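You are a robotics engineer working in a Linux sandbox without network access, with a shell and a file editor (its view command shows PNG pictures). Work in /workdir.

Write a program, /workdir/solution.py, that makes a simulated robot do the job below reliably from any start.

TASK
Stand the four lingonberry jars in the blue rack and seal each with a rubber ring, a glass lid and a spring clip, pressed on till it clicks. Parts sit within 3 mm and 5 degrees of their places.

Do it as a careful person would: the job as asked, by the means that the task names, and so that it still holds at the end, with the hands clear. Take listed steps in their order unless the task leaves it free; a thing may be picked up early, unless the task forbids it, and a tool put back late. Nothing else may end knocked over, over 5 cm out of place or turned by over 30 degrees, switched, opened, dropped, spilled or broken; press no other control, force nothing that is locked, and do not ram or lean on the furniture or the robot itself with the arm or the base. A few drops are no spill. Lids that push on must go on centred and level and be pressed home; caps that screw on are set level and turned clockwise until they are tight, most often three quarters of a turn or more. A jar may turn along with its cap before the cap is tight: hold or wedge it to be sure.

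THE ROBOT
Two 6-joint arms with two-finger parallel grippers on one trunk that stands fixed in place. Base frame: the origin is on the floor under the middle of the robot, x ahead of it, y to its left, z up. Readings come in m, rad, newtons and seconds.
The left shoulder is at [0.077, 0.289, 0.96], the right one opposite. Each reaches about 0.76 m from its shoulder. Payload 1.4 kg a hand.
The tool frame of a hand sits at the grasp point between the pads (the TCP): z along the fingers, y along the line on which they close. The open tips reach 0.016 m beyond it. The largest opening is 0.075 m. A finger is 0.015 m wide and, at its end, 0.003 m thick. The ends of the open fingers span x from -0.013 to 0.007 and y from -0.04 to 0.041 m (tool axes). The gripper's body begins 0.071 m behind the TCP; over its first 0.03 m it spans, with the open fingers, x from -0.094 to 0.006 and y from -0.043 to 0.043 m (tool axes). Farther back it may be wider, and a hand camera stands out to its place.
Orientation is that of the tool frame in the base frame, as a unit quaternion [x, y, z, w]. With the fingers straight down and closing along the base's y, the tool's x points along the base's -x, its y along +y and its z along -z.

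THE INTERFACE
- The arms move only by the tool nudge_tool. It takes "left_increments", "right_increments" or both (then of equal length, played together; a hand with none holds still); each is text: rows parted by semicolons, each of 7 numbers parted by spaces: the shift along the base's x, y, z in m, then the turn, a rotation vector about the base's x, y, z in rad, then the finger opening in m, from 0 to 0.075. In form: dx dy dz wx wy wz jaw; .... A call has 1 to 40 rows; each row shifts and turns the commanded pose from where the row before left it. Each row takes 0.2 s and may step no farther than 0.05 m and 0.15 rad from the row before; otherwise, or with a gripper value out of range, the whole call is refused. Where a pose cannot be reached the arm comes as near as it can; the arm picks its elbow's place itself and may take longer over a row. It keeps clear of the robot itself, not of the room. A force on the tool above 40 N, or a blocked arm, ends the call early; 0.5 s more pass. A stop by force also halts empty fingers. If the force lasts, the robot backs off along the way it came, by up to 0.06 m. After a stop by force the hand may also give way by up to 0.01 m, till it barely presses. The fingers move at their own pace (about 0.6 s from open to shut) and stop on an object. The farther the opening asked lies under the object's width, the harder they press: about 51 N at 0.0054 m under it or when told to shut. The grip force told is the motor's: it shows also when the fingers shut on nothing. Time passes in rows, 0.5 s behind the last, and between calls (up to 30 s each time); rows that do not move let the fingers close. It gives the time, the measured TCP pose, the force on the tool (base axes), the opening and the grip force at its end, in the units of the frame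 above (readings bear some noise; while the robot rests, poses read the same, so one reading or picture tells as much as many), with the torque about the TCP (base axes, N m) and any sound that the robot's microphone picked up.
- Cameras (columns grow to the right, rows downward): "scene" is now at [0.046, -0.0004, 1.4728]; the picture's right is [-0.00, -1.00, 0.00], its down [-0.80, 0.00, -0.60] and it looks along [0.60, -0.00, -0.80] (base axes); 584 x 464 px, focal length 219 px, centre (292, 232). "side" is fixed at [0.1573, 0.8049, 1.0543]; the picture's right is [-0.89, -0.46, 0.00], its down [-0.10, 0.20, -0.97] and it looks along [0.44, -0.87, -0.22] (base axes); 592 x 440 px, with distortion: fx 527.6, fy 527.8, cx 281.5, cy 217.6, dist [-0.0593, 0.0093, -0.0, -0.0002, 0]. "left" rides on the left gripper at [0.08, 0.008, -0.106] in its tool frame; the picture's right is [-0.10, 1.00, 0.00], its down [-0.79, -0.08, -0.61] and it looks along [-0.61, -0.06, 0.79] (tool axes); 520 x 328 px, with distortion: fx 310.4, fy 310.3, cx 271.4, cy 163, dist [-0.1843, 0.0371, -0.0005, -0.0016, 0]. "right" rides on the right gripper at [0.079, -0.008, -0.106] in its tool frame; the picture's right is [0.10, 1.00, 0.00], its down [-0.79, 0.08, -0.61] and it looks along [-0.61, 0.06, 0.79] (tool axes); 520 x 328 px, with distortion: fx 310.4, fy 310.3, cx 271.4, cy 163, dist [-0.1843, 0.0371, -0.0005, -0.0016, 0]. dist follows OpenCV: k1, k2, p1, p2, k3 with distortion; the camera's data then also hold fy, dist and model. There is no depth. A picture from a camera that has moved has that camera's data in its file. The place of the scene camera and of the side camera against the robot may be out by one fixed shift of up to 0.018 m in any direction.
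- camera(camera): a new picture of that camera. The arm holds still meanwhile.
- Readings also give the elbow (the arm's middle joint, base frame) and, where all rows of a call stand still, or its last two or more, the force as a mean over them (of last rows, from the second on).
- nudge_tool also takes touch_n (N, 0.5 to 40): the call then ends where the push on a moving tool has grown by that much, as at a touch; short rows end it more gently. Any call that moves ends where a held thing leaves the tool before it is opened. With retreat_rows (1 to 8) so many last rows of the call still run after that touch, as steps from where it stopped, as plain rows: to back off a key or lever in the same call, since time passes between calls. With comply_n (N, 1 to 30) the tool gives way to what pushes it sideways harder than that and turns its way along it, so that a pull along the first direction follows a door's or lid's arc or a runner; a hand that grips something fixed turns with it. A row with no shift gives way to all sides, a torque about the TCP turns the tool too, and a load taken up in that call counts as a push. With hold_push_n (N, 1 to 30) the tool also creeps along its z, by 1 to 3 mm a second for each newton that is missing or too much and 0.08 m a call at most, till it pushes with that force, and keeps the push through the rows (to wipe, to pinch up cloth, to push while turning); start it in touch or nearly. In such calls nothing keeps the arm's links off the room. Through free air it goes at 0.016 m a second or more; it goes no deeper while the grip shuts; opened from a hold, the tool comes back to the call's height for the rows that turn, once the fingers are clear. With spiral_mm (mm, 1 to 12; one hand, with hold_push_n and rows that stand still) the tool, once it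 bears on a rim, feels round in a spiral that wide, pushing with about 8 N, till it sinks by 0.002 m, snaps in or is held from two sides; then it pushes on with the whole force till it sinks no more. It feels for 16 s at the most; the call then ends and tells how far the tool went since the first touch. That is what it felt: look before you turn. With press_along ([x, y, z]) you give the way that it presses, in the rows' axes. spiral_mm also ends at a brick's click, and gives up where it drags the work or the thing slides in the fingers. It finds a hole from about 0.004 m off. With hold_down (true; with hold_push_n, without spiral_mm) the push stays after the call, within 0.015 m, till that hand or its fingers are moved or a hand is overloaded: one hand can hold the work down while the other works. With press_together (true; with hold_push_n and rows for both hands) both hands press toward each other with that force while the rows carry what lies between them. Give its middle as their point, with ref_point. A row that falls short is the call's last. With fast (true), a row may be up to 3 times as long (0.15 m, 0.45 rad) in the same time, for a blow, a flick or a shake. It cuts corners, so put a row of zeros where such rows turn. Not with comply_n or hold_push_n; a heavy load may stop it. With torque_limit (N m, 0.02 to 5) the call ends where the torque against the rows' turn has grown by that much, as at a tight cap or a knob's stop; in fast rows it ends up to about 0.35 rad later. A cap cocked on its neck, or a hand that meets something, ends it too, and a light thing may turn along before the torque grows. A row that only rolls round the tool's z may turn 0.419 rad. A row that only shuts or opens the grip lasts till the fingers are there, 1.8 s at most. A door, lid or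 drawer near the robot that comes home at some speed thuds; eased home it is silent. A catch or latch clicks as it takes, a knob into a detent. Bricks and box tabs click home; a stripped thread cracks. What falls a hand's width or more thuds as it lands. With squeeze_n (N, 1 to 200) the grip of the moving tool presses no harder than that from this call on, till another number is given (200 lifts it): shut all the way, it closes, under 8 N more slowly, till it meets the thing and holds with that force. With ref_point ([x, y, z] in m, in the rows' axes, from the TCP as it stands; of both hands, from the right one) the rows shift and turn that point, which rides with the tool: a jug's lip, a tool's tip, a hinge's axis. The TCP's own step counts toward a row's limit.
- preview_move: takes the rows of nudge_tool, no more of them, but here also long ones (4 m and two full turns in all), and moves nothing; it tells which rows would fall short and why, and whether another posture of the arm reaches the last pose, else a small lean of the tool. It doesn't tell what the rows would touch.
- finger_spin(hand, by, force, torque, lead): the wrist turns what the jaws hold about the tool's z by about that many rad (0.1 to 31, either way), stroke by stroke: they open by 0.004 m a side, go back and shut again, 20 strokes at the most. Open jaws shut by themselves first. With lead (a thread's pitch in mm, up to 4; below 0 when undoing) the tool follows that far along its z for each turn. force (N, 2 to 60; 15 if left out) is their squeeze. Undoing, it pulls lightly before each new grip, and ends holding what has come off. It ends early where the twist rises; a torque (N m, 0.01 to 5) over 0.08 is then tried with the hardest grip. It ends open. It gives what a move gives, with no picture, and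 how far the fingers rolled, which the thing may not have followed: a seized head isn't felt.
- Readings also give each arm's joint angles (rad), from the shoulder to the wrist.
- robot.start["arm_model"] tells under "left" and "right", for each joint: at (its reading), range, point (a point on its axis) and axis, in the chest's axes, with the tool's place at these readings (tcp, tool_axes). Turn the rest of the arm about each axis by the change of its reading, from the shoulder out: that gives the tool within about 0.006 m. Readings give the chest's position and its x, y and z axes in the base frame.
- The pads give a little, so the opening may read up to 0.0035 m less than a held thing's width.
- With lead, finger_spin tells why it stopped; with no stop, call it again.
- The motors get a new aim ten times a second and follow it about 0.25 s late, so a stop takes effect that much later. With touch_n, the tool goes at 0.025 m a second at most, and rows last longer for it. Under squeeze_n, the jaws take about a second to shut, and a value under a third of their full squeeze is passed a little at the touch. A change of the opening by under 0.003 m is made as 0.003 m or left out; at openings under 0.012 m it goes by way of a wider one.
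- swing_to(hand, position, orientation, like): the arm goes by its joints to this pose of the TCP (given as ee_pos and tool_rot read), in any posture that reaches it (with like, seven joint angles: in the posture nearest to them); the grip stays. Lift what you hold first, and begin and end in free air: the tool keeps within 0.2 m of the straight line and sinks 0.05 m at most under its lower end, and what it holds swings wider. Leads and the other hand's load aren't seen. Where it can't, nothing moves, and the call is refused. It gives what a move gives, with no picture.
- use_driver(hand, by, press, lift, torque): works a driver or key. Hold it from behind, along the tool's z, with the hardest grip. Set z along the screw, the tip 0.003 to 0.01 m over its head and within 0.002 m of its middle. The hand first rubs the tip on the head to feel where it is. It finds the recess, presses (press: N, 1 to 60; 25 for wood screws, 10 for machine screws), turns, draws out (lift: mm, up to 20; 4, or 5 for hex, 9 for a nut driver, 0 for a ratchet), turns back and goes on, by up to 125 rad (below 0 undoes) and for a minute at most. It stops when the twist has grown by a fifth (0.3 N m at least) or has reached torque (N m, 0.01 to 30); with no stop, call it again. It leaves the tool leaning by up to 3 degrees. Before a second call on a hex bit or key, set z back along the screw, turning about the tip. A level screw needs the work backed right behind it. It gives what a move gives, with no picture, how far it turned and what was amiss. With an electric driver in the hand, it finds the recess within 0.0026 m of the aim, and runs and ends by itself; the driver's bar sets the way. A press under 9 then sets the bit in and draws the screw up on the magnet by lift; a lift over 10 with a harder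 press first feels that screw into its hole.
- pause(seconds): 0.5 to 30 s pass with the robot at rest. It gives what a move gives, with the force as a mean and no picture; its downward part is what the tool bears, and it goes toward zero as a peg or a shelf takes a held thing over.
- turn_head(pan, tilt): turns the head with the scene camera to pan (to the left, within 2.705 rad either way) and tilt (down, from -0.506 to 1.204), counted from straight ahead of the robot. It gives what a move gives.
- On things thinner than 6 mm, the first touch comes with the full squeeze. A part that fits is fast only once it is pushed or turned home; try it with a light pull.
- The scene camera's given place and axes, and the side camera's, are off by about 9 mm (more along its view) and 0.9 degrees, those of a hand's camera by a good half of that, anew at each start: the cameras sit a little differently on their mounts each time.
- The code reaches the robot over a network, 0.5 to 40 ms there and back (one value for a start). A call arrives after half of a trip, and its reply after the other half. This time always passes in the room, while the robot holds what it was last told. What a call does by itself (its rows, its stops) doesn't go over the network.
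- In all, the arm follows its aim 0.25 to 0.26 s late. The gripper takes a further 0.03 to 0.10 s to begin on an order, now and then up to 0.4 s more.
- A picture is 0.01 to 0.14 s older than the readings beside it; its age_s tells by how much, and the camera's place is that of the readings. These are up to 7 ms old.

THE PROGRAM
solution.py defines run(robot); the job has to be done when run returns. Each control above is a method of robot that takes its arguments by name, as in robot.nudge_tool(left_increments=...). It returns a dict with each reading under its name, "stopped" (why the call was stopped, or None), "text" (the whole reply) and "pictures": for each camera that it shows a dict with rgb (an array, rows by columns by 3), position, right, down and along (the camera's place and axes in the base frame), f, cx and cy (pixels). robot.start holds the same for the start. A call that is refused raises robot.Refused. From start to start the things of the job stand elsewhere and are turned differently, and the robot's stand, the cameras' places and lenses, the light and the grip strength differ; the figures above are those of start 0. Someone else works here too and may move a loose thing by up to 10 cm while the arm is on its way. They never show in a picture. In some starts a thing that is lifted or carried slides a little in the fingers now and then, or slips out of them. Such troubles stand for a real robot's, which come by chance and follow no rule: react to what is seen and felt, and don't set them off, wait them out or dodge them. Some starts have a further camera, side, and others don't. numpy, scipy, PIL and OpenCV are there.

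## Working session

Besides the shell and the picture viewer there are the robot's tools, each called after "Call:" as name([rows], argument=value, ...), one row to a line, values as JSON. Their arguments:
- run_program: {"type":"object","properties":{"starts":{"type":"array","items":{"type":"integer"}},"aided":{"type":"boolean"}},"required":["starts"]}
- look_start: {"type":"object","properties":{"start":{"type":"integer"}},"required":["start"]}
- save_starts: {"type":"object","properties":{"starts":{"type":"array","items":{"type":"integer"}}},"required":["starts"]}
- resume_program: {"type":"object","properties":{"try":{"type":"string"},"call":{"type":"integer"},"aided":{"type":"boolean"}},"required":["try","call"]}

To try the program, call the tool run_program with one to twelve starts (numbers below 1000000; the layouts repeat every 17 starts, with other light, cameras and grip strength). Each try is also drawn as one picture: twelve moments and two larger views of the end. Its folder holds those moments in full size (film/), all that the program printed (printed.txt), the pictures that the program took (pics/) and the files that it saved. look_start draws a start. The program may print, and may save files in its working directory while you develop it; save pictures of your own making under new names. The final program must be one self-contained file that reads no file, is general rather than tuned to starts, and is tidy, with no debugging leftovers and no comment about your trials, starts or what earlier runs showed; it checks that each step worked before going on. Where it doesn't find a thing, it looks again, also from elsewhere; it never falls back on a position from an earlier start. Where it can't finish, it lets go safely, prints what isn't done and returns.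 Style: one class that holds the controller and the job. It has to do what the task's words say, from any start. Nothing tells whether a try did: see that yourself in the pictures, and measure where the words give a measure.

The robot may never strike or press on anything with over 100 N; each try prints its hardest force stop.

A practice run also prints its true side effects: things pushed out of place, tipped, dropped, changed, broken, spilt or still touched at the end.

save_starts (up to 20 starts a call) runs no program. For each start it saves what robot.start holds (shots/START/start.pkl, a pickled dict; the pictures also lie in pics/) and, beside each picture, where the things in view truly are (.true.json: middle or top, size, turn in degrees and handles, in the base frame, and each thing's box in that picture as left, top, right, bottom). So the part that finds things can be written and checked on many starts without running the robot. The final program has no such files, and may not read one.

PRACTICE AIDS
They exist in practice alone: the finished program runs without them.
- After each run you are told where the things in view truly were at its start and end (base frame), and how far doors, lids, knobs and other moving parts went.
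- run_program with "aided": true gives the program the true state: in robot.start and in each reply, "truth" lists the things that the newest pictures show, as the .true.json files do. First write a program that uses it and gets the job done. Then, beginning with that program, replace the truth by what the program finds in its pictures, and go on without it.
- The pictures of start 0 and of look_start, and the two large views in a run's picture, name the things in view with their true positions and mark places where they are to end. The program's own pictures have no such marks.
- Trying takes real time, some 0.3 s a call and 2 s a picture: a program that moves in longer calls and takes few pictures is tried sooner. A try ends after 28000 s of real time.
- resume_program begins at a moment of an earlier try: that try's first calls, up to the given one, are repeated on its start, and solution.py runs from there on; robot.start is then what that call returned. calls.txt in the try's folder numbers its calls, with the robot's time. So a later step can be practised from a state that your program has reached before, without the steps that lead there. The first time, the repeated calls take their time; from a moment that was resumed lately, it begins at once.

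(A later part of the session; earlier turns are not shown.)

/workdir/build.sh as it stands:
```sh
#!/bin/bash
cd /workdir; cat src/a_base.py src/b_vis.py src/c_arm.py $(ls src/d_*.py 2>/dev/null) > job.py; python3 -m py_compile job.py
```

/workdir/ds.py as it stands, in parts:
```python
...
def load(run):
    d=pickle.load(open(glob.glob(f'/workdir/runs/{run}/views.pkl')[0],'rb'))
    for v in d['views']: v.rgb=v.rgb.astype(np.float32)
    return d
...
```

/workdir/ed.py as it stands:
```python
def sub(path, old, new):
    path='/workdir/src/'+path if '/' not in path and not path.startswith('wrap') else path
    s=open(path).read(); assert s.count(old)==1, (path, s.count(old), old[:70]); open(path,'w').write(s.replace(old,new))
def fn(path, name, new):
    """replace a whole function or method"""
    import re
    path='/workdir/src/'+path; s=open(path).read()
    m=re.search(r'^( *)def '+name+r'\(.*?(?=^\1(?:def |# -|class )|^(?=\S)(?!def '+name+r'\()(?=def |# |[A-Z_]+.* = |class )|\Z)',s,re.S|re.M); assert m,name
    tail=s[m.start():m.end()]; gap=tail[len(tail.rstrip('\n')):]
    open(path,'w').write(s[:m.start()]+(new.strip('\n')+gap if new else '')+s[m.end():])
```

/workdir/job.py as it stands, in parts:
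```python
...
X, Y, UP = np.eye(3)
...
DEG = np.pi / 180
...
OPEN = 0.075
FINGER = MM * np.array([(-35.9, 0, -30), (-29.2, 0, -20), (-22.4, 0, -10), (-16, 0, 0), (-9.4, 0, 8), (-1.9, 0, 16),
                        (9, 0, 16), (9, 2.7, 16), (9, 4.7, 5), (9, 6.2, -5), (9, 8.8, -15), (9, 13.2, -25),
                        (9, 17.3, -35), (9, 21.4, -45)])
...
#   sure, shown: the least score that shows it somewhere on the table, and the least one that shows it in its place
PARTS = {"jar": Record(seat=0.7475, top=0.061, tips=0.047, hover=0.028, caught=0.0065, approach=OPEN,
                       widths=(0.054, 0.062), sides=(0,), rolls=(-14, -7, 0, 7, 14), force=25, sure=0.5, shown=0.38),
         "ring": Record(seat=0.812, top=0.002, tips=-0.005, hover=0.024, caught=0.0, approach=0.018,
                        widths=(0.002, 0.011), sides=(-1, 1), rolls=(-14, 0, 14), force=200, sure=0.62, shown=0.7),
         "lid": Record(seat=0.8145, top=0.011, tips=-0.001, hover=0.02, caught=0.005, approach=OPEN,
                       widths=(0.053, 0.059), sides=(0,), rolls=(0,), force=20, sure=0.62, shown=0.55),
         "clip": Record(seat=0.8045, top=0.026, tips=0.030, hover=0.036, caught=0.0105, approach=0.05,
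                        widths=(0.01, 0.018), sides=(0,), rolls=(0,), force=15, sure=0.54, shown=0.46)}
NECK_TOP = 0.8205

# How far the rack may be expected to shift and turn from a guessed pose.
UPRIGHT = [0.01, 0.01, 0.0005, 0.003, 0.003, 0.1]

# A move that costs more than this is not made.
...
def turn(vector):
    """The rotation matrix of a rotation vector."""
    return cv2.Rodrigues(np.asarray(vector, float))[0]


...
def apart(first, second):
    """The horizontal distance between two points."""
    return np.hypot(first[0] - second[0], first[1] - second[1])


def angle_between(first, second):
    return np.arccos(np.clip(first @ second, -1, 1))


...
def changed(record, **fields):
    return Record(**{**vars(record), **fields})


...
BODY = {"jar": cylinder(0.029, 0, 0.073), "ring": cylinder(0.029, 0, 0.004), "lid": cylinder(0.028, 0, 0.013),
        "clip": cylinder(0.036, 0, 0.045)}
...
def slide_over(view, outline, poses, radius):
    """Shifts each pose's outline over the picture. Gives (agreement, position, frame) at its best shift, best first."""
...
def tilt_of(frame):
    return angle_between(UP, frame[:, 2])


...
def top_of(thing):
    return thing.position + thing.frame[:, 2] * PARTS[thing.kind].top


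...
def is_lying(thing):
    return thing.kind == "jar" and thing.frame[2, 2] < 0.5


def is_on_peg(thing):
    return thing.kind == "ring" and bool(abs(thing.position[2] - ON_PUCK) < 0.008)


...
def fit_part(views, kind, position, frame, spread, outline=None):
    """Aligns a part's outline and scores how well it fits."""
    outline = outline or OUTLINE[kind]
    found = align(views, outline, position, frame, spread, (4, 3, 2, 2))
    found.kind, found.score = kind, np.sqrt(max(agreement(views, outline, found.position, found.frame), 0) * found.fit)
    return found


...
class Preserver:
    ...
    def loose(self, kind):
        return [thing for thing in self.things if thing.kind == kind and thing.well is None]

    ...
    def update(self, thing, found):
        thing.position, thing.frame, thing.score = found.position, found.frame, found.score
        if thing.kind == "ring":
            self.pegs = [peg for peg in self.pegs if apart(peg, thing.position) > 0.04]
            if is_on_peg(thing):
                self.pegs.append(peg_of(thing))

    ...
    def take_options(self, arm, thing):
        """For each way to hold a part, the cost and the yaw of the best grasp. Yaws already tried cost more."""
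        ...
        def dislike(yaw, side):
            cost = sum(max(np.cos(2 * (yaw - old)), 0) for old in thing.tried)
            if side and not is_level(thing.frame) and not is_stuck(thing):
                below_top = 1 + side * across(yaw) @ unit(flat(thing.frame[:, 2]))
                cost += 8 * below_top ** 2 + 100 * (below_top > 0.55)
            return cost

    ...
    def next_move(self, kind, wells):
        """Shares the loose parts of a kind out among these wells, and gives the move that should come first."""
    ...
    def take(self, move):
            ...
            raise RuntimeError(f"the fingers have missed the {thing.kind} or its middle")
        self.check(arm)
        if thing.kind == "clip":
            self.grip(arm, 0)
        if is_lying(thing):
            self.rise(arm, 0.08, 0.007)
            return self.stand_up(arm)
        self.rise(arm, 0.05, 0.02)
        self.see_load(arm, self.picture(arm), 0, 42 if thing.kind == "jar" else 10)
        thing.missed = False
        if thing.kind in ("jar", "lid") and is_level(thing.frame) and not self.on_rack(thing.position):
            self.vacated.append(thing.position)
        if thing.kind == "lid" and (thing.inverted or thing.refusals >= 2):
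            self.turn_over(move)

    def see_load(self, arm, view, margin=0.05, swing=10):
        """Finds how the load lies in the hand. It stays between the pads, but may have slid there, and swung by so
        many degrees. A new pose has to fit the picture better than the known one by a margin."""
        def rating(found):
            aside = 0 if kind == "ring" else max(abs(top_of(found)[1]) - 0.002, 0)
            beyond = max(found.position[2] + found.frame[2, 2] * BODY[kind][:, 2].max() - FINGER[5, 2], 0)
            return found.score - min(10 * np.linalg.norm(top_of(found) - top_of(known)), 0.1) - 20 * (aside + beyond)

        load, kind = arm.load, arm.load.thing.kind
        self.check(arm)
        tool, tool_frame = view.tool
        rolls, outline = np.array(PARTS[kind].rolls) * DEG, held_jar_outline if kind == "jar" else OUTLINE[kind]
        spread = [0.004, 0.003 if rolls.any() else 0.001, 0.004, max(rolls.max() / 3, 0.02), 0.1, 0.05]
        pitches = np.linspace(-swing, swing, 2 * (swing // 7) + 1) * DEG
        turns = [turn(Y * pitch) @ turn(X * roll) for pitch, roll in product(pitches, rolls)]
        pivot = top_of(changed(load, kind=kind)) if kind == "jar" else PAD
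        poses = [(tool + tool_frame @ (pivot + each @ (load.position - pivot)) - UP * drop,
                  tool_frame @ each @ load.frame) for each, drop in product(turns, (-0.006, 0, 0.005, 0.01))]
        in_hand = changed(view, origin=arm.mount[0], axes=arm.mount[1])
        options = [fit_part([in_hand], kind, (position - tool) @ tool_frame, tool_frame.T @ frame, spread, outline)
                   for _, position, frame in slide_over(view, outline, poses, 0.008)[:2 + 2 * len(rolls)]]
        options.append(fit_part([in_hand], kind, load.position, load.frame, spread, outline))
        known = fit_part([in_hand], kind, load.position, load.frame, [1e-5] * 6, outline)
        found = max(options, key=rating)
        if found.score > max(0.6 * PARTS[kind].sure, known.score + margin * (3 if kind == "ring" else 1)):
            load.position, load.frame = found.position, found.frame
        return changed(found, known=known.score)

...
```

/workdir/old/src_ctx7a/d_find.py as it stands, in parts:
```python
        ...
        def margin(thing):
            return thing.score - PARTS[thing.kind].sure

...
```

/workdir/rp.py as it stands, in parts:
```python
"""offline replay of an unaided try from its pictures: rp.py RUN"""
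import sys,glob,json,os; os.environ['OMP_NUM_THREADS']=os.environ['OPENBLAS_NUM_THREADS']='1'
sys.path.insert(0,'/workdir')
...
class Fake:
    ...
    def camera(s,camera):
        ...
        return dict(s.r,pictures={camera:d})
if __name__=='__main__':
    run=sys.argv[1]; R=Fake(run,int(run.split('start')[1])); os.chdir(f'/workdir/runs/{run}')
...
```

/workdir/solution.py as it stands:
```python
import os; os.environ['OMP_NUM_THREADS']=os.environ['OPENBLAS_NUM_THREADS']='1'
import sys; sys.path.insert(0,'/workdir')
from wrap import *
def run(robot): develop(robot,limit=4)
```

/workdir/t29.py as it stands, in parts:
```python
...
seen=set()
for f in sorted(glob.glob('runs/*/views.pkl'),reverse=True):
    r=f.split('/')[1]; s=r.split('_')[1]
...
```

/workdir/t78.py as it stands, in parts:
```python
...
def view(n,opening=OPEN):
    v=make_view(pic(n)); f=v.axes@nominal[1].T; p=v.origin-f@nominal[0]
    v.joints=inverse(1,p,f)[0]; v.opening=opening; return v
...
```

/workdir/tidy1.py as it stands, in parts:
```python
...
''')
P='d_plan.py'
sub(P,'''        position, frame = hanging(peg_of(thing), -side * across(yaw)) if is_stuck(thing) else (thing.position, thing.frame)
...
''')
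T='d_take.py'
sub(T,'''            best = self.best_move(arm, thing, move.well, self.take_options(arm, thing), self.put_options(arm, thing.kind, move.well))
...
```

Call:
run_program(starts=[4006], aided=true)

```text
start 4006: the program ran to its end; ended at 301 s after 193 calls; force stops 0; side effects: none; picture: runs/092_start4006/film.png
truly, at the start (base frame, m): preserving rack middle [0.406, -0.072, 0.759], turned -88.0 degrees; lingonberry jar middle [0.573, 0.343, 0.768], turned 89.0 degrees; rubber ring middle [0.46, 0.13, 0.767], turned -90.0 degrees; glass lid middle [0.462, 0.251, 0.756], turned 0.0 degrees; lingonberry jar middle [0.485, -0.449, 0.786], turned 75.0 degrees; rubber ring middle [0.46, -0.25, 0.767], turned -90.0 degrees; glass lid middle [0.477, -0.365, 0.756], turned 1.0 degrees; lingonberry jar middle [0.246, 0.373, 0.786], turned -53.0 degrees; rubber ring middle [0.29, 0.13, 0.767], turned -90.0 degrees; glass lid middle [0.391, 0.347, 0.756], turned 5.0 degrees; lingonberry jar middle [0.257, -0.434, 0.786], turned 99.0 degrees; rubber ring middle [0.29, -0.25, 0.767], turned -90.0 degrees; glass lid middle [0.381, -0.361, 0.756], turned 88.0 degrees; spring clip middle [0.382, 0.13, 0.772], turned -90.0 degrees; spring clip middle [0.381, -0.247, 0.772], turned -65.0 degrees; spring clip middle [0.276, 0.243, 0.772], turned 106.0 degrees
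truly, at the end (base frame, m): preserving rack middle [0.406, -0.072, 0.759], turned -88.0 degrees; lingonberry jar middle [0.573, 0.343, 0.776], turned 103.0 degrees; rubber ring middle [0.46, 0.13, 0.767], turned -90.0 degrees; glass lid middle [0.462, 0.251, 0.756], turned 0.0 degrees; lingonberry jar middle [0.358, -0.123, 0.784], turned 126.0 degrees; rubber ring middle [0.46, -0.25, 0.767], turned -90.0 degrees; glass lid middle [0.477, -0.365, 0.756], turned 1.0 degrees; lingonberry jar middle [0.356, -0.023, 0.784], turned -122.0 degrees; rubber ring middle [0.29, 0.13, 0.767], turned -90.0 degrees; glass lid middle [0.391, 0.347, 0.756], turned 5.0 degrees; lingonberry jar middle [0.457, -0.12, 0.784], turned 159.0 degrees; rubber ring middle [0.29, -0.25, 0.767], turned -90.0 degrees; glass lid middle [0.381, -0.361, 0.756], turned 88.0 degrees; spring clip middle [0.382, 0.13, 0.772], turned -90.0 degrees; spring clip middle [0.381, -0.247, 0.772], turned -65.0 degrees; spring clip middle [0.276, 0.243, 0.772], turned 106.0 degrees
```

```bash
cd /workdir && cp old/final_v3.py solution.py; sed -n '/=== step 3/,/=== step 4/p' runs/092_start4006/out.txt | cut -c1-200; grep -h "lower" runs/0[6-9]*/out.txt | wc -l; grep -c "lower False" runs/0[6-9]*/out.txt | grep -v ":0"
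```

```text
[130 197s] === step 3 jar known 2 plan 0.9s left [0.251 0.378 0.748] tilt 0.2 cost 0.6 lean 0 yaw 22 side 0
[136 207s]  seen [0.2459 0.372  0.7498] tilt 0.3 score 0.71 ([0.246, 0.373, 0.786], 0)
[138 211s]  again (1.7 -0.2 0.0)
[139 214s]  in err (1.0 0.1 0.2)
[143 218s]  load (3.2 1.0 65.4) d (-0.4 1.0 2.2) pitch 1.1 roll -1.0 score 0.71/0.47 w 0.0574
[147 225s]  load (3.2 1.0 65.4) d (-0.0 -0.0 0.4) pitch 1.5 roll -0.9 score 0.73/0.72 w 0.0574
[147 225s]  rack ('(-0.5 -1.0 0.6)', 0.83, 174)
[153 235s]  load (3.2 1.0 65.4) d (0.1 -0.1 0.1) pitch 1.4 roll -0.9 score 0.72/0.73 w 0.0574
[153 235s]  rack ('(-2.3 0.8 0.3)', 0.85, 105)
[157 245s]  lower True load off seat (1.9 -1.4 1.0)
[163 252s]  jar ('(2.0 -0.2 0.4)', 0.74)
[163 252s]  EXAMINE jar seated tilt 0.0 0.71 (0.0 -0.0 0.6) truth (0.784, 0, '(0.0 0.0)')
[163 252s] === step 4 jar known 1 plan 0.6s left [0.535 0.338 0.764] tilt 87.9 cost 1.6 lean 20 yaw 0 side 0
1173
runs/060_start40/out.txt:1
runs/060_start42/out.txt:2
runs/060_start44/out.txt:6
runs/060_start54/out.txt:1
runs/062_start51/out.txt:1
runs/063_start20/out.txt:1
runs/063_start23/out.txt:13
runs/063_start53/out.txt:2
runs/063_start75/out.txt:1
runs/067_start103/out.txt:1
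runs/067_start104/out.txt:1
runs/067_start20/out.txt:1
runs/067_start23/out.txt:1
runs/069_start107/out.txt:1
runs/069_start109/out.txt:1
runs/069_start110/out.txt:1
runs/069_start111/out.txt:1
runs/069_start112/out.txt:4
runs/069_start113/out.txt:3
runs/070_start112/out.txt:1
runs/074_start310/out.txt:2
runs/074_start313/out.txt:1
runs/074_start314/out.txt:4
runs/074_start315/out.txt:1
runs/074_start317/out.txt:1
runs/074_start321/out.txt:1
runs/074_start322/out.txt:1
runs/075_start17234/out.txt:1
runs/075_start90455/out.txt:1
runs/077_start5001/out.txt:2
runs/080_start1007/out.txt:1
runs/080_start1012/out.txt:2
runs/080_start1013/out.txt:1
runs/080_start1015/out.txt:2
runs/082_start1013/out.txt:6
runs/086_start1007/out.txt:12
runs/087_start1012/out.txt:13
runs/088_start1014/out.txt:12
runs/089_start3010/out.txt:1
runs/089_start3015/out.txt:13
runs/089_start3016/out.txt:5
runs/089_start3017/out.txt:1
```

```bash
cd /workdir && cat > probe.py <<'E'
import numpy as np
def run(robot):
    s=robot.start
    for k in s:
        if k.startswith('left') and 'joint' not in k and 'elbow' not in k: print(k,np.round(s[k],4).tolist())
    print([l for l in s['text'].split('\n') if not l.startswith(('left_','right_','time','chest','head','truth'))][:4])
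    r=robot.camera(camera='left')
    for t in r['truth']:
        if 'jar' in t['name'] or 'rack' in t['name']: print({k:t[k] for k in t if k in('name','centre','tilt','yaw')})
E
cp probe.py solution.py
```

```text
(no output)
```

Call:
resume_program(try="090_start4006", call=160, aided=true)

```text
start 4006: the program ran to its end; ended at 258 s after 1 calls; force stops 0; side effects: preserve jar2 is still touched; picture: runs/093_start4006/film.png
truly, at the start (base frame, m): preserving rack middle [0.406, -0.072, 0.759], turned -88.0 degrees; lingonberry jar middle [0.573, 0.343, 0.768], turned 89.0 degrees; rubber ring middle [0.46, 0.13, 0.767], turned -90.0 degrees; glass lid middle [0.462, 0.251, 0.756], turned 0.0 degrees; lingonberry jar middle [0.485, -0.449, 0.786], turned 75.0 degrees; rubber ring middle [0.46, -0.25, 0.767], turned -90.0 degrees; glass lid middle [0.477, -0.365, 0.756], turned 1.0 degrees; lingonberry jar middle [0.246, 0.373, 0.786], turned -53.0 degrees; rubber ring middle [0.29, 0.13, 0.767], turned -90.0 degrees; glass lid middle [0.391, 0.347, 0.756], turned 5.0 degrees; lingonberry jar middle [0.257, -0.434, 0.786], turned 99.0 degrees; rubber ring middle [0.29, -0.25, 0.767], turned -90.0 degrees; glass lid middle [0.381, -0.361, 0.756], turned 88.0 degrees; spring clip middle [0.382, 0.13, 0.772], turned -90.0 degrees; spring clip middle [0.381, -0.247, 0.772], turned -65.0 degrees; spring clip middle [0.276, 0.243, 0.772], turned 106.0 degrees
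truly, at the end (base frame, m): preserving rack middle [0.406, -0.072, 0.759], turned -89.0 degrees; lingonberry jar middle [0.573, 0.343, 0.768], turned 89.0 degrees; rubber ring middle [0.46, 0.13, 0.767], turned -90.0 degrees; glass lid middle [0.462, 0.251, 0.756], turned 0.0 degrees; lingonberry jar middle [0.357, -0.122, 0.784], turned 126.0 degrees; rubber ring middle [0.46, -0.25, 0.767], turned -90.0 degrees; glass lid middle [0.477, -0.365, 0.756], turned 1.0 degrees; lingonberry jar middle [0.359, -0.02, 0.797], turned 162.0 degrees; rubber ring middle [0.29, 0.13, 0.767], turned -90.0 degrees; glass lid middle [0.391, 0.347, 0.756], turned 5.0 degrees; lingonberry jar middle [0.457, -0.12, 0.784], turned 160.0 degrees; rubber ring middle [0.29, -0.25, 0.767], turned -90.0 degrees; glass lid middle [0.381, -0.361, 0.756], turned 88.0 degrees; spring clip middle [0.382, 0.13, 0.772], turned -90.0 degrees; spring clip middle [0.381, -0.247, 0.772], turned -65.0 degrees; spring clip middle [0.276, 0.243, 0.772], turned 106.0 degrees
left_ee_pos [0.3596, -0.0226, 0.8281]
left_tool_rot [0.873, 0.471, 0.115, -0.052]
left_contact_force [-0.7, -1.8, 5.3]
left_torque [-0.04, 0.03, -0.02]
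left_gripper_width 0.0574
left_grasp_force 20.6
["left joints allow a turn about the tool's z of: [0.873, -3.316]"]
{'name': 'preserving rack', 'centre': [0.406, -0.072, 0.759], 'yaw': -89.0, 'tilt': 0}
{'name': 'lingonberry jar', 'centre': [0.573, 0.343, 0.768], 'yaw': 89.0, 'tilt': 87}
{'name': 'lingonberry jar', 'centre': [0.357, -0.122, 0.784], 'yaw': 126.0, 'tilt': 0}
{'name': 'lingonberry jar', 'centre': [0.359, -0.02, 0.797], 'yaw': 162.0, 'tilt': 15}
{'name': 'lingonberry jar', 'centre': [0.457, -0.12, 0.784], 'yaw': 160.0, 'tilt': 0}
```

Call:
resume_program(try="090_start4006", call=159, aided=true)

```text
start 4006: the program ran to its end; ended at 255 s after 1 calls; force stops 0; side effects: preserve jar2 is still touched; picture: runs/094_start4006/film.png
truly, at the start (base frame, m): preserving rack middle [0.406, -0.072, 0.759], turned -88.0 degrees; lingonberry jar middle [0.573, 0.343, 0.768], turned 89.0 degrees; rubber ring middle [0.46, 0.13, 0.767], turned -90.0 degrees; glass lid middle [0.462, 0.251, 0.756], turned 0.0 degrees; lingonberry jar middle [0.485, -0.449, 0.786], turned 75.0 degrees; rubber ring middle [0.46, -0.25, 0.767], turned -90.0 degrees; glass lid middle [0.477, -0.365, 0.756], turned 1.0 degrees; lingonberry jar middle [0.246, 0.373, 0.786], turned -53.0 degrees; rubber ring middle [0.29, 0.13, 0.767], turned -90.0 degrees; glass lid middle [0.391, 0.347, 0.756], turned 5.0 degrees; lingonberry jar middle [0.257, -0.434, 0.786], turned 99.0 degrees; rubber ring middle [0.29, -0.25, 0.767], turned -90.0 degrees; glass lid middle [0.381, -0.361, 0.756], turned 88.0 degrees; spring clip middle [0.382, 0.13, 0.772], turned -90.0 degrees; spring clip middle [0.381, -0.247, 0.772], turned -65.0 degrees; spring clip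 middle [0.276, 0.243, 0.772], turned 106.0 degrees
truly, at the end (base frame, m): preserving rack middle [0.406, -0.072, 0.759], turned -89.0 degrees; lingonberry jar middle [0.573, 0.343, 0.768], turned 89.0 degrees; rubber ring middle [0.46, 0.13, 0.767], turned -90.0 degrees; glass lid middle [0.462, 0.251, 0.756], turned 0.0 degrees; lingonberry jar middle [0.357, -0.122, 0.784], turned 126.0 degrees; rubber ring middle [0.46, -0.25, 0.767], turned -90.0 degrees; glass lid middle [0.477, -0.365, 0.756], turned 1.0 degrees; lingonberry jar middle [0.36, -0.02, 0.802], turned 163.0 degrees; rubber ring middle [0.29, 0.13, 0.767], turned -90.0 degrees; glass lid middle [0.391, 0.347, 0.756], turned 5.0 degrees; lingonberry jar middle [0.457, -0.12, 0.784], turned 160.0 degrees; rubber ring middle [0.29, -0.25, 0.767], turned -90.0 degrees; glass lid middle [0.381, -0.361, 0.756], turned 88.0 degrees; spring clip middle [0.382, 0.13, 0.772], turned -90.0 degrees; spring clip middle [0.381, -0.247, 0.772], turned -65.0 degrees; spring clip middle [0.276, 0.243, 0.772], turned 106.0 degrees
left_ee_pos [0.3604, -0.0216, 0.8344]
left_tool_rot [0.872, 0.474, 0.105, -0.054]
left_contact_force [-0.9, 1.3, -2.1]
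left_torque [0.0, -0.01, 0.03]
left_gripper_width 0.0574
left_grasp_force 20.6
["left joints allow a turn about the tool's z of: [0.873, -3.316]"]
{'name': 'preserving rack', 'centre': [0.406, -0.072, 0.759], 'yaw': -89.0, 'tilt': 0}
{'name': 'lingonberry jar', 'centre': [0.573, 0.343, 0.768], 'yaw': 89.0, 'tilt': 87}
{'name': 'lingonberry jar', 'centre': [0.357, -0.122, 0.784], 'yaw': 126.0, 'tilt': 0}
{'name': 'lingonberry jar', 'centre': [0.36, -0.02, 0.802], 'yaw': 163.0, 'tilt': 14}
{'name': 'lingonberry jar', 'centre': [0.457, -0.12, 0.784], 'yaw': 160.0, 'tilt': 0}
```

```bash
cd /workdir && cp old/final_v3.py solution.py; cat > t90.py <<'E'
from wrap import *
import json,glob
from rp import pic
d=pickle.load(open('runs/090_start4006/views.pkl','rb'))
arm=d['arms'][0]
V=[v for v in d['views'] if v.arm=='left' and v.call>=130]
for v in V[:7]:
    v.rgb=v.rgb.astype(np.float32); p,f=v.tool
    print(v.call,v.tag,'lean',round(angle_between(-UP,f[:,2])/DEG,1),'z in tool',(f.T@UP).round(3), p.round(3))
snap=pickle.loads(V[3].snap); load=snap['load']
print(load.position,load.frame.round(2))
for v in V[2:6]:
    ih=changed(v,origin=arm.mount[0],axes=arm.mount[1]); piv=top_of(changed(load,kind='jar')); out=[]
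    for pitch in range(-21,22,3):
        R=turn(Y*pitch*DEG); best=None
        for dz in(-.004,0,.004):
          for dx in (-.004,0,.004):
            f=fit_part([ih],'jar',piv+R@(load.position-piv)+(dx,0,dz),R@load.frame,[.004,.003,.004,.02,1e-4,.05],held_jar_outline)
            if best is None or f.score>best.score: best=f
        out.append(f'{np.arctan2(-best.frame[0,2],-best.frame[2,2])/DEG:.0f}:{best.score:.2f}')
    print(v.call,*out)
E
python3 t90.py; grep -n "def held_jar_outline" -A12 job.py; grep -n "def jar_outline" -A22 job.py;  grep -n "def fit_part" -A10 job.py; grep -n "def agreement" -A14 job.py
```

```text
133 take lean 3.8 z in tool [-0.066  0.008 -0.998] [0.246 0.375 0.88 ]
137 over lean 0.4 z in tool [ 0.004  0.005 -1.   ] [0.247 0.372 0.85 ]
142 held lean 0.7 z in tool [-0.011  0.005 -1.   ] [0.248 0.372 0.862]
146 put lean 10.1 z in tool [-0.176 -0.01  -0.984] [0.317 0.052 0.892]
150 hover lean 13.0 z in tool [ 0.223  0.029 -0.974] [ 0.357 -0.033  0.835]
158 inspect lean 13.4 z in tool [ 0.23   0.03  -0.973] [ 0.358 -0.03   0.84 ]
162 inspect lean 13.2 z in tool [ 0.227  0.03  -0.973] [ 0.358 -0.031  0.839]
[0.0025 0.0003 0.0643] [[-0.89 -0.45 -0.02]
 [-0.45  0.89 -0.01]
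 [ 0.02  0.   -1.  ]]
142 -20:0.56 -17:0.57 -14:0.67 -11:0.63 -8:0.63 -5:0.58 -2:0.60 1:0.70 4:0.58 7:0.60 10:0.49 13:0.46 16:0.39 19:0.32 22:0.31
146 -20:0.53 -17:0.55 -14:0.54 -11:0.56 -8:0.56 -5:0.63 -2:0.64 1:0.75 4:0.71 7:0.59 10:0.47 13:0.49 16:0.38 19:0.35 22:0.33
150 -20:0.53 -17:0.58 -14:0.58 -11:0.61 -8:0.59 -5:0.66 -2:0.66 1:0.77 4:0.69 7:0.64 10:0.55 13:0.55 16:0.47 19:0.42 22:0.40
158 -20:0.54 -17:0.58 -14:0.60 -11:0.59 -8:0.61 -5:0.64 -2:0.66 1:0.77 4:0.69 7:0.62 10:0.54 13:0.48 16:0.47 19:0.41 22:0.40
504:def held_jar_outline(eye):
505-    """One outline for all the ways in which a jar may hang in the hand, so that their fits can be compared."""
506-    def open_topped(radius, bottom, top):
507-        curve = drum(eye, radius, bottom, top, spacing=0.003)
508-        return only(curve[0][:, 2] < top - 1e-4, curve)
509-
510-    if eye[2] - HEAP[2] < -0.2 * np.hypot(*eye[:2]):
511-        return jar_outline(eye)
512-    heap, flange = drum(eye, *HEAP, spacing=0.003), hoop(eye, FLANGE[0], FLANGE[2])
513-    return [(*unless_behind(eye, open_topped(*GLASS), FLANGE), None, 0.05), (*open_topped(*FRUIT), None, 0.06),
514-            (*only(heap[1][:, 2] != 0, heap), redness, 0.06), (*hoop(eye, HEAP[0], HEAP[2], 0.003), None, 0.06),
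515-            (*only(flange[0] @ flat(eye) > 0, flange), None, 0.05)]
516-
485:def jar_outline(eye):
486-    """From above, the glass and the fruit's top. From the side, where the glass hardly shows, the fruit alone.
487-    In between, glare hides the colour of the fruit's top, and its sides show instead."""
488-    slope = (eye[2] - HEAP[2]) / (np.hypot(*eye[:2]) + 1e-9)
489-    fruit, heap = drum(eye, *FRUIT, spacing=0.003), drum(eye, *HEAP, spacing=0.003)
490-    if slope > 0.4:
491-        body = (unless_behind(eye, hoop(eye, FRUIT[0], FRUIT[2], 0.003), HEAP) if slope > 0.7
492-                else only(fruit[1][:, 2] != 0, fruit))
493-        return [(*unless_behind(eye, drum(eye, *FLANGE), FRUIT, HEAP), None, 0.05),
494-                (*unless_behind(eye, drum(eye, *GLASS), FLANGE), None, 0.05),
495-                (*body, redness, 0.06), (*hoop(eye, HEAP[0], HEAP[2], 0.003), redness if slope > 0.9 else None, 0.06)]
496-    beside_heap = np.abs(fruit[0] @ unit(np.cross(UP, eye))) > HEAP[0]
497-    base = hoop(eye, GLASS[0], GLASS[1], 0.0015)
498-    base_shows = (base[0] @ flat(eye) > 0.3 * GLASS[0] * np.hypot(*eye[:2])) & (eye[2] < -0.15 * np.hypot(*eye[:2]))
499-    return [(*only(beside_heap | (fruit[0][:, 2] < FRUIT[2] - 1e-4), fruit), redness, 0.06),
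500-            (*unless_behind(eye, only(heap[0][:, 2] > HEAP[1] + 1e-4, heap), FRUIT), redness, 0.06),
501-            (*only(base_shows, base), None, 0.12)]
502-
503-
504-def held_jar_outline(eye):
505-    """One outline for all the ways in which a jar may hang in the hand, so that their fits can be compared."""
506-    def open_topped(radius, bottom, top):
507-        curve = drum(eye, radius, bottom, top, spacing=0.003)
728:def fit_part(views, kind, position, frame, spread, outline=None):
729-    """Aligns a part's outline and scores how well it fits."""
730-    outline = outline or OUTLINE[kind]
731-    found = align(views, outline, position, frame, spread, (4, 3, 2, 2))
732-    found.kind, found.score = kind, np.sqrt(max(agreement(views, outline, found.position, found.frame), 0) * found.fit)
733-    return found
734-
735-
736-def squareness(view, jar):
737-    """How much redder a lying jar's outline is in the corners at its foot than in those at its neck."""
738-    aside = unit(np.cross(UP, (view.origin - jar.position) @ jar.frame)) * (FRUIT[0] + HEAP[0]) / 2
625:def agreement(views, outline, position, frame):
626-    """How well the pictures' edges run along a body's outline: about 0 by chance, 1 at best."""
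627-    total, count = 0.0, 0.0
628-    for view in views:
629-        pixels, wanted = template(view, outline, position, frame)
630-        seen = in_sight(view, pixels)
631-        total += (sample(edge_field(view), pixels) * wanted)[seen].sum()
632-        count += seen.sum() + 0.3 * (~seen).sum()
633-    return total / count
634-
635-
636-def slide_over(view, outline, poses, radius):
637-    """Shifts each pose's outline over the picture. Gives (agreement, position, frame) at its best shift, best first."""
638-    pad = 200
639-    field = cv2.copyMakeBorder(cv2.GaussianBlur(edge_field(view), (0, 0), 1), pad, pad, pad, pad, cv2.BORDER_CONSTANT)
```

```bash
cd /workdir && ls -d runs/*/views.pkl | awk -F'[/_]' '{print $2}' | uniq -c | tail -22 | tr '\n' ' '; cat > t91.py <<'E'
"""dataset of held jars: views with the load as known before the look and the true tilt"""
from wrap import *
import glob
D=[]
for f in sorted(glob.glob('runs/*/views.pkl')):
    run=f.split('/')[1]
    if not('063'<=run[:3]<='089'): continue
    try: d=pickle.load(open(f,'rb'))
    except Exception as e: continue
    for v in d['views']:
        if not hasattr(v,'snap') or not v.truth: continue
        s=pickle.loads(v.snap); l=s['load']
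        if l is None or l.thing.kind!='jar': continue
        p,fr=v.tool; c=p+fr@(l.position+l.frame[:,2]*.036)
        T=[t for t in v.truth if t['name']=='lingonberry jar']
        if not T: continue
        t=min(T,key=lambda t:np.linalg.norm(np.array(t['centre'])-c))
        if np.linalg.norm(np.array(t['centre'])-c)>.05 or not .052<v.opening<.062: continue
        D.append(Record(run=run,call=v.call,step=v.step,tag=v.tag,view=changed(v,snap=None,truth=None),load=l,tilt=t['tilt'],centre=np.array(t['centre']),lying=is_lying(l.thing)))
pickle.dump(D,open('hj.pkl','wb'))
import collections
print(len(D),collections.Counter((d.tag,d.lying) for d in D))
H=[d for d in D if d.tag=='hover']
print(np.bincount([int(d.tilt) for d in H]))
print([(d.run,d.call,d.tilt) for d in H if d.tilt>5])
E
python3 t91.py
```

```text
      1 066       6 067       1 068       6 069       1 070       1 071      12 074      12 075       1 076       1 077       1 078       6 080       1 082       1 083       1 084       1 085       1 086       1 087       1 088       8 089       2 090       1 092 806 Counter({('put', np.False_): 242, ('held', np.False_): 232, ('hover', np.False_): 224, ('held', np.True_): 108})
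[ 75 136   8   1   0   0   1   1   0   1   0   0   1]
[('063_start68', 70, 9), ('069_start109', 84, 7), ('074_start315', 134, 12), ('075_start250019', 311, 6)]
```

```bash
cd /workdir && nproc && cat > t92.py <<'E'
import os; os.environ['OMP_NUM_THREADS']=os.environ['OPENBLAS_NUM_THREADS']='1'
from wrap import *
import sys, multiprocessing as mp
D=pickle.load(open('hj.pkl','rb'))
def see(load,view,margin,swing,step=7,prior=0,keep=12):
    kind='jar'; mount=view.mount
    def rating(found):
        aside = max(abs(top_of(found)[1]) - 0.002, 0)
        beyond = max(found.position[2] + found.frame[2, 2] * BODY[kind][:, 2].max() - FINGER[5, 2], 0)
        return found.score - min(10 * np.linalg.norm(top_of(found) - top_of(known))+prior*angle_between(found.frame[:,2],known.frame[:,2]), 0.1) - 20 * (aside + beyond)
    tool, tool_frame = view.tool
    rolls, outline = np.array(PARTS[kind].rolls) * DEG, held_jar_outline
    spread = [0.004, 0.003, 0.004, max(rolls.max() / 3, 0.02), 0.1, 0.05]
    pitches = np.linspace(-swing, swing, 2 * int(swing // step) + 1) * DEG
    turns = [turn(Y * pitch) @ turn(X * roll) for pitch, roll in product(pitches, rolls)]
    pivot = top_of(changed(load, kind=kind))
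    poses = [(tool + tool_frame @ (pivot + each @ (load.position - pivot)) - UP * drop, tool_frame @ each @ load.frame) for each, drop in product(turns, (-0.006, 0, 0.005, 0.01))]
    in_hand = changed(view, origin=mount[0], axes=mount[1])
    options = [fit_part([in_hand], kind, (position - tool) @ tool_frame, tool_frame.T @ frame, spread, outline) for _, position, frame in slide_over(view, outline, poses, 0.008)[:keep]]
    options.append(fit_part([in_hand], kind, load.position, load.frame, spread, outline))
    known = fit_part([in_hand], kind, load.position, load.frame, [1e-5] * 6, outline)
    found = max(options, key=rating)
    return found if found.score > max(0.3, known.score + margin) else known
VAR=eval(sys.argv[1])
def one(i):
    d=D[i]; v=changed(d.view,rgb=d.view.rgb.astype(np.float32)); out=[]
    for first,later in VAR:
        t=time.process_time(); r=[]
        if d.tag=='held': r=[see(d.load,v,0,112 if d.lying else 42,*first)]
        else:
            piv=top_of(changed(d.load,kind='jar'))
            for a in (0,14 if i%2 else -14):
                R=turn(Y*a*DEG); r.append(see(changed(d.load,position=piv+R@(d.load.position-piv),frame=R@d.load.frame),v,.05,*later))
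        out.append(([tilt_of(v.tool[1]@f.frame)/DEG-d.tilt for f in r],(time.process_time()-t)/len(r)))
    return out
if __name__=='__main__':
    I=[i for i,d in enumerate(D) if (d.tag=='held' and not d.lying) or (d.tag!='held' and i%int(sys.argv[2])==0) or (d.tag=='hover' and d.tilt>5)]
    with mp.Pool(os.cpu_count()) as P: R=P.map(one,I,4)
    for k,var in enumerate(VAR):
        print(var)
        for tag,j in(('held',0),('put',0),('hover',0),('put',1),('hover',1)):
            e=np.array([abs(r[k][0][j]) for i,r in zip(I,R) if D[i].tag==tag]); t=np.mean([r[k][1] for i,r in zip(I,R) if D[i].tag==tag])
            print(f'  {tag}{"+14" if j else ""} n {len(e)} median {np.median(e):.1f} >4: {(e>4).sum()} >8: {(e>8).sum()} cpu {t:.1f}', [(D[i].run[:3]+D[i].run[9:],D[i].call,round(r[k][0][j])) for i,r in zip(I,R) if D[i].tag==tag and abs(r[k][0][j])>5][:8] if not j else '')
E
time python3 t92.py "[((7,0),(10,7,0)),((7,.2),(21,7,0)),((3.5,.2),(17.5,3.5,0))]" 3
```

```text
2
((7, 0), (10, 7, 0))
  held n 232 median 0.3 >4: 1 >8: 0 cpu 0.7 [('075250019', 301, 6)]
  put n 60 median 0.4 >4: 0 >8: 0 cpu 0.4 []
  hover n 107 median 0.7 >4: 5 >8: 2 cpu 0.4 [('06368', 70, -9), ('069109', 84, -7), ('074310', 167, 8), ('074315', 134, -12), ('075250019', 311, -6)]
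  put+14 n 60 median 3.4 >4: 22 >8: 6 cpu 0.4 
  hover+14 n 107 median 3.7 >4: 46 >8: 26 cpu 0.4 
((7, 0.2), (21, 7, 0))
  held n 232 median 0.3 >4: 1 >8: 0 cpu 0.7 [('075250019', 301, 6)]
  put n 60 median 0.4 >4: 2 >8: 2 cpu 0.5 [('074317', 131, 13), ('07517234', 196, 13)]
  hover n 107 median 0.7 >4: 4 >8: 2 cpu 0.5 [('069109', 84, -7), ('074310', 167, 21), ('074315', 134, -12), ('075250019', 311, -6)]
  put+14 n 60 median 0.4 >4: 1 >8: 0 cpu 0.5 
  hover+14 n 107 median 0.4 >4: 5 >8: 3 cpu 0.5 
((3.5, 0.2), (17.5, 3.5, 0))
  held n 232 median 0.3 >4: 1 >8: 0 cpu 1.0 [('074316', 106, 8)]
  put n 60 median 0.4 >4: 0 >8: 0 cpu 0.6 []
  hover n 107 median 0.7 >4: 4 >8: 1 cpu 0.6 [('069109', 84, -7), ('074310', 167, 7), ('074315', 134, -12), ('075250019', 311, -6)]
  put+14 n 60 median 0.4 >4: 1 >8: 1 cpu 0.6 
  hover+14 n 107 median 0.4 >4: 5 >8: 3 cpu 0.6 
real	8m53.432s
user	17m32.492s
sys	0m2.779s
```

```bash
cd /workdir && for a in "069_start109 60 100" "074_start310 140 180" "074_start315 110 150" "075_start250019 290 325"; do set -- $a; echo $1; awk -v a=$2 -v b=$3 '{n=substr($1,2)+0} n>=a && n<=b' runs/$1/out.txt | grep -E "load|lower|EXAM|TROUB|===" | cut -c1-135; done
```

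```text
069_start109
[61 82s] === step 1 jar known 4 plan 1.7s right [ 0.659 -0.274  0.734] tilt 0.4 cost 2.2 lean 35 yaw 3 side 0
[75 107s]  load (35.5 0.4 55.7) d (3.8 0.4 -2.3) pitch 37.4 roll -0.5 score 0.62/0.51 w 0.0571
[79 114s]  load (35.5 0.4 55.7) d (0.0 0.7 0.5) pitch 37.7 roll -1.0 score 0.57/0.53 w 0.0571
[84 122s]  load (35.5 0.4 55.7) d (0.0 0.2 -0.3) pitch 36.8 roll -0.6 score 0.49/0.47 w 0.0571
[86 128s]  lower True load off seat (3.4 1.8 1.2)
[92 135s]  EXAMINE jar seated tilt 0.0 0.60 (-0.0 -0.0 2.2) truth (0.784, 0, '(0.0 0.0)')
[92 135s] === step 2 jar known 3 plan 1.4s right [ 0.346 -0.39   0.75 ] tilt 0.6 cost 0.6 lean 15 yaw -18 side 0
074_start310
[140 234s]  lower True load off seat (0.0 0.7 0.3)
[146 240s]  EXAMINE jar seated tilt 0.0 0.77 (0.0 0.0 -0.1) truth (0.784, 0, '(0.0 0.0)')
[146 240s] === step 3 jar known 2 plan 1.4s left [0.277 0.371 0.752] tilt 0.8 cost 0.5 lean 0 yaw 18 side 0
[159 262s]  load (2.5 -0.2 61.8) d (0.2 -0.2 -0.8) pitch 0.4 roll 0.4 score 0.69/0.62 w 0.0570
[163 270s]  load (4.8 -0.3 66.9) d (2.3 -0.2 5.1) pitch -0.4 roll 0.5 score 0.61/0.36 w 0.0570
[167 276s]  load (16.2 1.1 69.1) d (11.4 1.4 2.2) pitch 8.6 roll -0.5 score 0.67/0.52 w 0.0570
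[171 286s]  lower False load off seat (2.0 -1.8 15.6)
[174 290s]  load (2.9 -0.4 73.8) d (-13.3 -1.5 4.6) pitch -1.6 roll 0.6 score 0.72/0.47 w 0.0570
[177 298s]  lower True load off seat (-0.1 -0.2 1.1)
074_start315
[111 176s]  EXAMINE jar seated tilt 0.0 0.73 (-0.0 -0.0 1.2) truth (0.784, 0, '(0.0 0.0)')
[111 176s] === step 2 jar known 3 plan 1.4s right [ 0.598 -0.536  0.748] tilt 13.9 cost 4.5 lean 45 yaw -24 side 0
[124 197s]  load (41.7 -1.3 38.6) d (-5.0 -1.3 -6.3) pitch 47.3 roll 1.0 score 0.62/0.33 w 0.0574
[128 205s]  load (37.0 -1.0 45.5) d (-4.7 0.4 6.9) pitch 38.2 roll 1.0 score 0.55/0.46 w 0.0574
[134 216s]  load (37.0 -1.0 45.5) d (0.3 -0.3 -0.6) pitch 38.1 roll 1.3 score 0.46/0.45 w 0.0574
[136 222s]  lower True load off seat (3.1 1.4 5.2)
[142 229s]  EXAMINE jar seated tilt 0.0 0.67 (-0.0 -0.0 0.7) truth (0.784, 0, '(0.0 0.0)')
[142 229s] === step 3 jar known 2 plan 0.8s left [0.608 0.272 0.748] tilt 0.6 cost 2.1 lean 35 yaw -3 side 0
075_start250019
[301 511s]  load (41.4 0.3 50.8) d (5.5 0.3 -5.7) pitch 41.8 roll 0.7 score 0.61/0.37 w 0.0571
[305 520s]  load (41.4 0.3 50.8) d (-0.3 -0.5 -0.9) pitch 40.7 roll 0.9 score 0.55/0.52 w 0.0571
[311 531s]  load (41.4 0.3 50.8) d (-0.2 0.3 0.1) pitch 41.7 roll 0.5 score 0.47/0.47 w 0.0571
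[315 541s]  lower True load off seat (4.6 -2.7 0.7)
[321 548s]  EXAMINE jar seated tilt 0.0 0.51 (-0.0 -0.0 0.4) truth (0.784, 0, '(0.0 0.0)')
[321 548s] === step 10 ring known 4 plan 4.2s left [0.559 0.125 0.766] tilt 2.3 cost 0.4 lean 20 yaw -19 side -1
```

```bash
cd /workdir && cp -r src old/src_v4 && grep -n "^PARTS" -B6 src/a_base.py | cut -c1-200; grep -n "def is_on_peg" -A22 job.py; python3 - <<'E'
from ed import *
sub('a_base.py','''PARTS = {"jar": Record(seat=0.7475, top=0.061, tips=0.047, hover=0.028, caught=0.0065, approach=OPEN,
                       widths=(0.054, 0.062), sides=(0,), rolls=(-14, -7, 0, 7, 14), force=25, sure=0.5, shown=0.38),
         "ring": Record(seat=0.812, top=0.002, tips=-0.005, hover=0.024, caught=0.0, approach=0.018,
                        widths=(0.002, 0.011), sides=(-1, 1), rolls=(-14, 0, 14), force=200, sure=0.62, shown=0.7),
         "lid": Record(seat=0.8145, top=0.011, tips=-0.001, hover=0.02, caught=0.005, approach=OPEN,
                       widths=(0.053, 0.059), sides=(0,), rolls=(0,), force=20, sure=0.62, shown=0.55),
         "clip": Record(seat=0.8045, top=0.026, tips=0.030, hover=0.036, caught=0.0105, approach=0.05,
                        widths=(0.01, 0.018), sides=(0,), rolls=(0,), force=15, sure=0.54, shown=0.46)}
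''','''PARTS = {"jar": Record(seat=0.7475, top=0.061, tips=0.047, hover=0.028, caught=0.0065, approach=OPEN,
                       widths=(0.054, 0.062), sides=(0,), rolls=(-14, -7, 0, 7, 14), pitches=3.5 * np.arange(-5, 6),
                       force=25, sure=0.5, shown=0.38),
         "ring": Record(seat=0.812, top=0.002, tips=-0.005, hover=0.024, caught=0.0, approach=0.018,
                        widths=(0.002, 0.011), sides=(-1, 1), rolls=(-14, 0, 14), pitches=(-10, 0, 10),
                        force=200, sure=0.62, shown=0.7),
         "lid": Record(seat=0.8145, top=0.011, tips=-0.001, hover=0.02, caught=0.005, approach=OPEN,
                       widths=(0.053, 0.059), sides=(0,), rolls=(0,), pitches=(-10, 0, 10),
                       force=20, sure=0.62, shown=0.55),
         "clip": Record(seat=0.8045, top=0.026, tips=0.030, hover=0.036, caught=0.0105, approach=0.05,
                        widths=(0.01, 0.018), sides=(0,), rolls=(0,), pitches=(-10, 0, 10),
                        force=15, sure=0.54, shown=0.46)}
''')
sub('d_take.py','''    def see_load(self, arm, view, margin=0.05, swing=10):
        """Finds how the load lies in the hand. It stays between the pads, but may have slid there, and swung by so
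        many degrees. A new pose has to fit the picture better than the known one by a margin."""''','''    def see_load(self, arm, view, margin=0.05, swing=0):
        """Finds how the load lies in the hand. It stays between the pads, but may have slid and turned a little there,
        or swung by so many degrees. A new pose has to fit the picture better than the known one by a margin."""''')
sub('d_take.py','''pitches = np.linspace(-swing, swing, 2 * (swing // 7) + 1) * DEG''','''pitches = np.union1d(PARTS[kind].pitches, np.arange(-swing, swing + 1, 7)) * DEG''')
sub('d_take.py','''0, 42 if thing.kind == "jar" else 10)''','''0, 42 if thing.kind == "jar" else 0)''')
sub('d_plan.py','''cost += 8 * below_top ** 2 + 100 * (below_top > 0.55)''','''cost += 8 * below_top ** 2 + 100 * (below_top > 0.55 and is_on_peg(thing))''')
E
./build.sh; cat > t93.py <<'E'
from wrap import *
d=pickle.load(open('runs/090_start4006/views.pkl','rb')); arm=d['arms'][0]
V=[v for v in d['views'] if v.arm=='left' and v.call>=130]
P=Preserver.__new__(Preserver); P.check=lambda *a:None
for v in V: v.rgb=v.rgb.astype(np.float32)
pit=lambda l:round(np.arctan2(-l.frame[0,2],-l.frame[2,2])/DEG,1)
for i,args in((2,(0,42)),(3,()),(4,()),(5,())):
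    out=[]
    for a in ((-2,-1,0,1,2) if i==2 else (-16,-14,-12,14)):
        l=pickle.loads(V[i].snap)['load'] or pickle.loads(V[3].snap)['load']; piv=top_of(changed(l,kind='jar')); R=turn(Y*a*DEG)
        arm.load=changed(l,position=piv+R@(l.position-piv),frame=R@l.frame); b=pit(arm.load); P.see_load(arm,V[i],*args); out.append((float(b),float(pit(arm.load))))
    print(V[i].call,out)
d=pickle.load(open('runs/090_start4005/ck/455.pkl','rb')); P=Preserver.__new__(Preserver); vars(P).update(d)
r=P.loose('ring')[0]; print(r.position,r.frame[:,2],is_on_peg(r),r.missed,P.pegs)
for t in P.things:
    if apart(t.position,r.position)<.12: print(t.kind,t.position)
for a in P.arms: print(a.name,[(round(float(c),1),round(float(y/DEG))) for c,y in P.take_options(a,r)])
m=P.next_move('ring',[w for w in P.wells if len(w.stack)==1]); print(m and (m.cost,m.yaw/DEG,m.lean/DEG,m.side))
E
python3 t93.py
```

```text
46-#   seat: where the underside lies in the finished rack
47-#   top, tips: the height of its most telling outline, and of the fingertips that hold it
48-#   hover, caught: this far over its seat it is clear of what lies below; if it stops this high it has met something
49-#   approach, widths, force: the hand's opening before the grip and in a good one, and the squeeze
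50-#   sides, rolls: where it is gripped (0: across its middle), and by how many degrees it may roll between the pads
51-#   sure, shown: the least score that shows it somewhere on the table, and the least one that shows it in its place
52:PARTS = {"jar": Record(seat=0.7475, top=0.061, tips=0.047, hover=0.028, caught=0.0065, approach=OPEN,
706:def is_on_peg(thing):
707-    return thing.kind == "ring" and bool(abs(thing.position[2] - ON_PUCK) < 0.008)
708-
709-
710-def is_stuck(thing):
711-    """Whether a ring sits on its peg so that no finger gets inside it."""
712-    return is_on_peg(thing) and (tilt_of(thing.frame) < HANG - 10 * DEG or thing.missed)
713-
714-
715-def peg_of(ring):
716-    return flat(ring.position) - flat(ring.frame[:, 2]) * HANG_SHIFT / np.sin(HANG) + UP * ON_PUCK
717-
718-
719-def hanging(peg, low):
720-    """The pose of a ring that hangs aslant on this peg, with its low side in this direction."""
721-    return peg + low * HANG_SHIFT, turn(np.cross(UP, low) * HANG)
722-
723-
724-def points_of(thing):
725-    return thing.position + BODY[thing.kind] @ thing.frame.T
726-
727-
728-def fit_part(views, kind, position, frame, spread, outline=None):
142 [(-2.0, 1.1), (-1.0, 1.1), (0.0, 1.1), (1.0, 1.1), (2.0, 1.1)]
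146 [(-14.9, 1.5), (-12.9, 1.5), (-10.9, 1.5), (15.1, 1.5)]
150 [(-14.9, 1.3), (-12.9, 1.3), (-10.9, 1.3), (15.1, 1.3)]
158 [(-14.9, 1.2), (-12.9, 1.4), (-10.9, 1.1), (15.1, 1.4)]
[0.507  0.1115 0.7636] [0.37   0.2146 0.9039] True True [array([ 0.5654, -0.2935,  0.766 ]), array([0.394 , 0.1057, 0.766 ]), array([ 0.394 , -0.2976,  0.766 ]), array([0.5608, 0.0983, 0.766 ]), array([0.5005, 0.1077, 0.766 ])]
clip [0.4746 0.1012 0.7499]
clip [0.4559 0.2043 0.7485]
ring [0.507  0.1115 0.7636]
left [(131.6, 97), (132.7, 82), (135.6, 82), (139.7, 82), (144.4, 67), (150.7, 67), (157.7, 52), (164.3, 82), (163.4, 82), (164.7, 82), (165.6, 82), (166.1, 82), (166.4, 82), (166.6, 82), (185.0, 67), (184.9, 67), (187.6, -23), (182.7, -23), (181.2, -23), (183.6, -23), (184.2, -128), (132.3, -113), (135.2, -113), (138.9, -98), (143.6, -113), (139.0, -98), (132.9, -98), (126.5, -98), (120.0, -98), (115.9, -98), (119.7, -98), (124.5, -98), (123.9, -83), (120.0, -98), (108.8, -98), (103.9, -98), (106.1, -98), (108.0, -98), (106.3, -83), (103.9, -83)]
right [(214.0, 163), (219.5, 163), (205.5, 163), (196.3, 163), (199.1, 163), (201.4, 163), (203.0, 163), (201.5, 163), (inf, -77), (inf, -77), (inf, -77), (inf, -77), (inf, -77), (134.6, 103), (131.2, 103), (141.6, 103), (150.5, 88), (148.4, 88), (185.9, 88), (211.1, -2), (204.2, -77), (133.9, -77), (136.9, -77), (141.2, -77), (146.6, -77), (153.2, -77), (152.5, -77), (inf, -77), (inf, -77), (inf, -77), (inf, -77), (inf, -77), (inf, -77), (186.3, -2), (181.8, 43), (184.4, 43), (187.8, 43), (190.9, 43), (192.9, -32), (191.4, -32)]
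None
```

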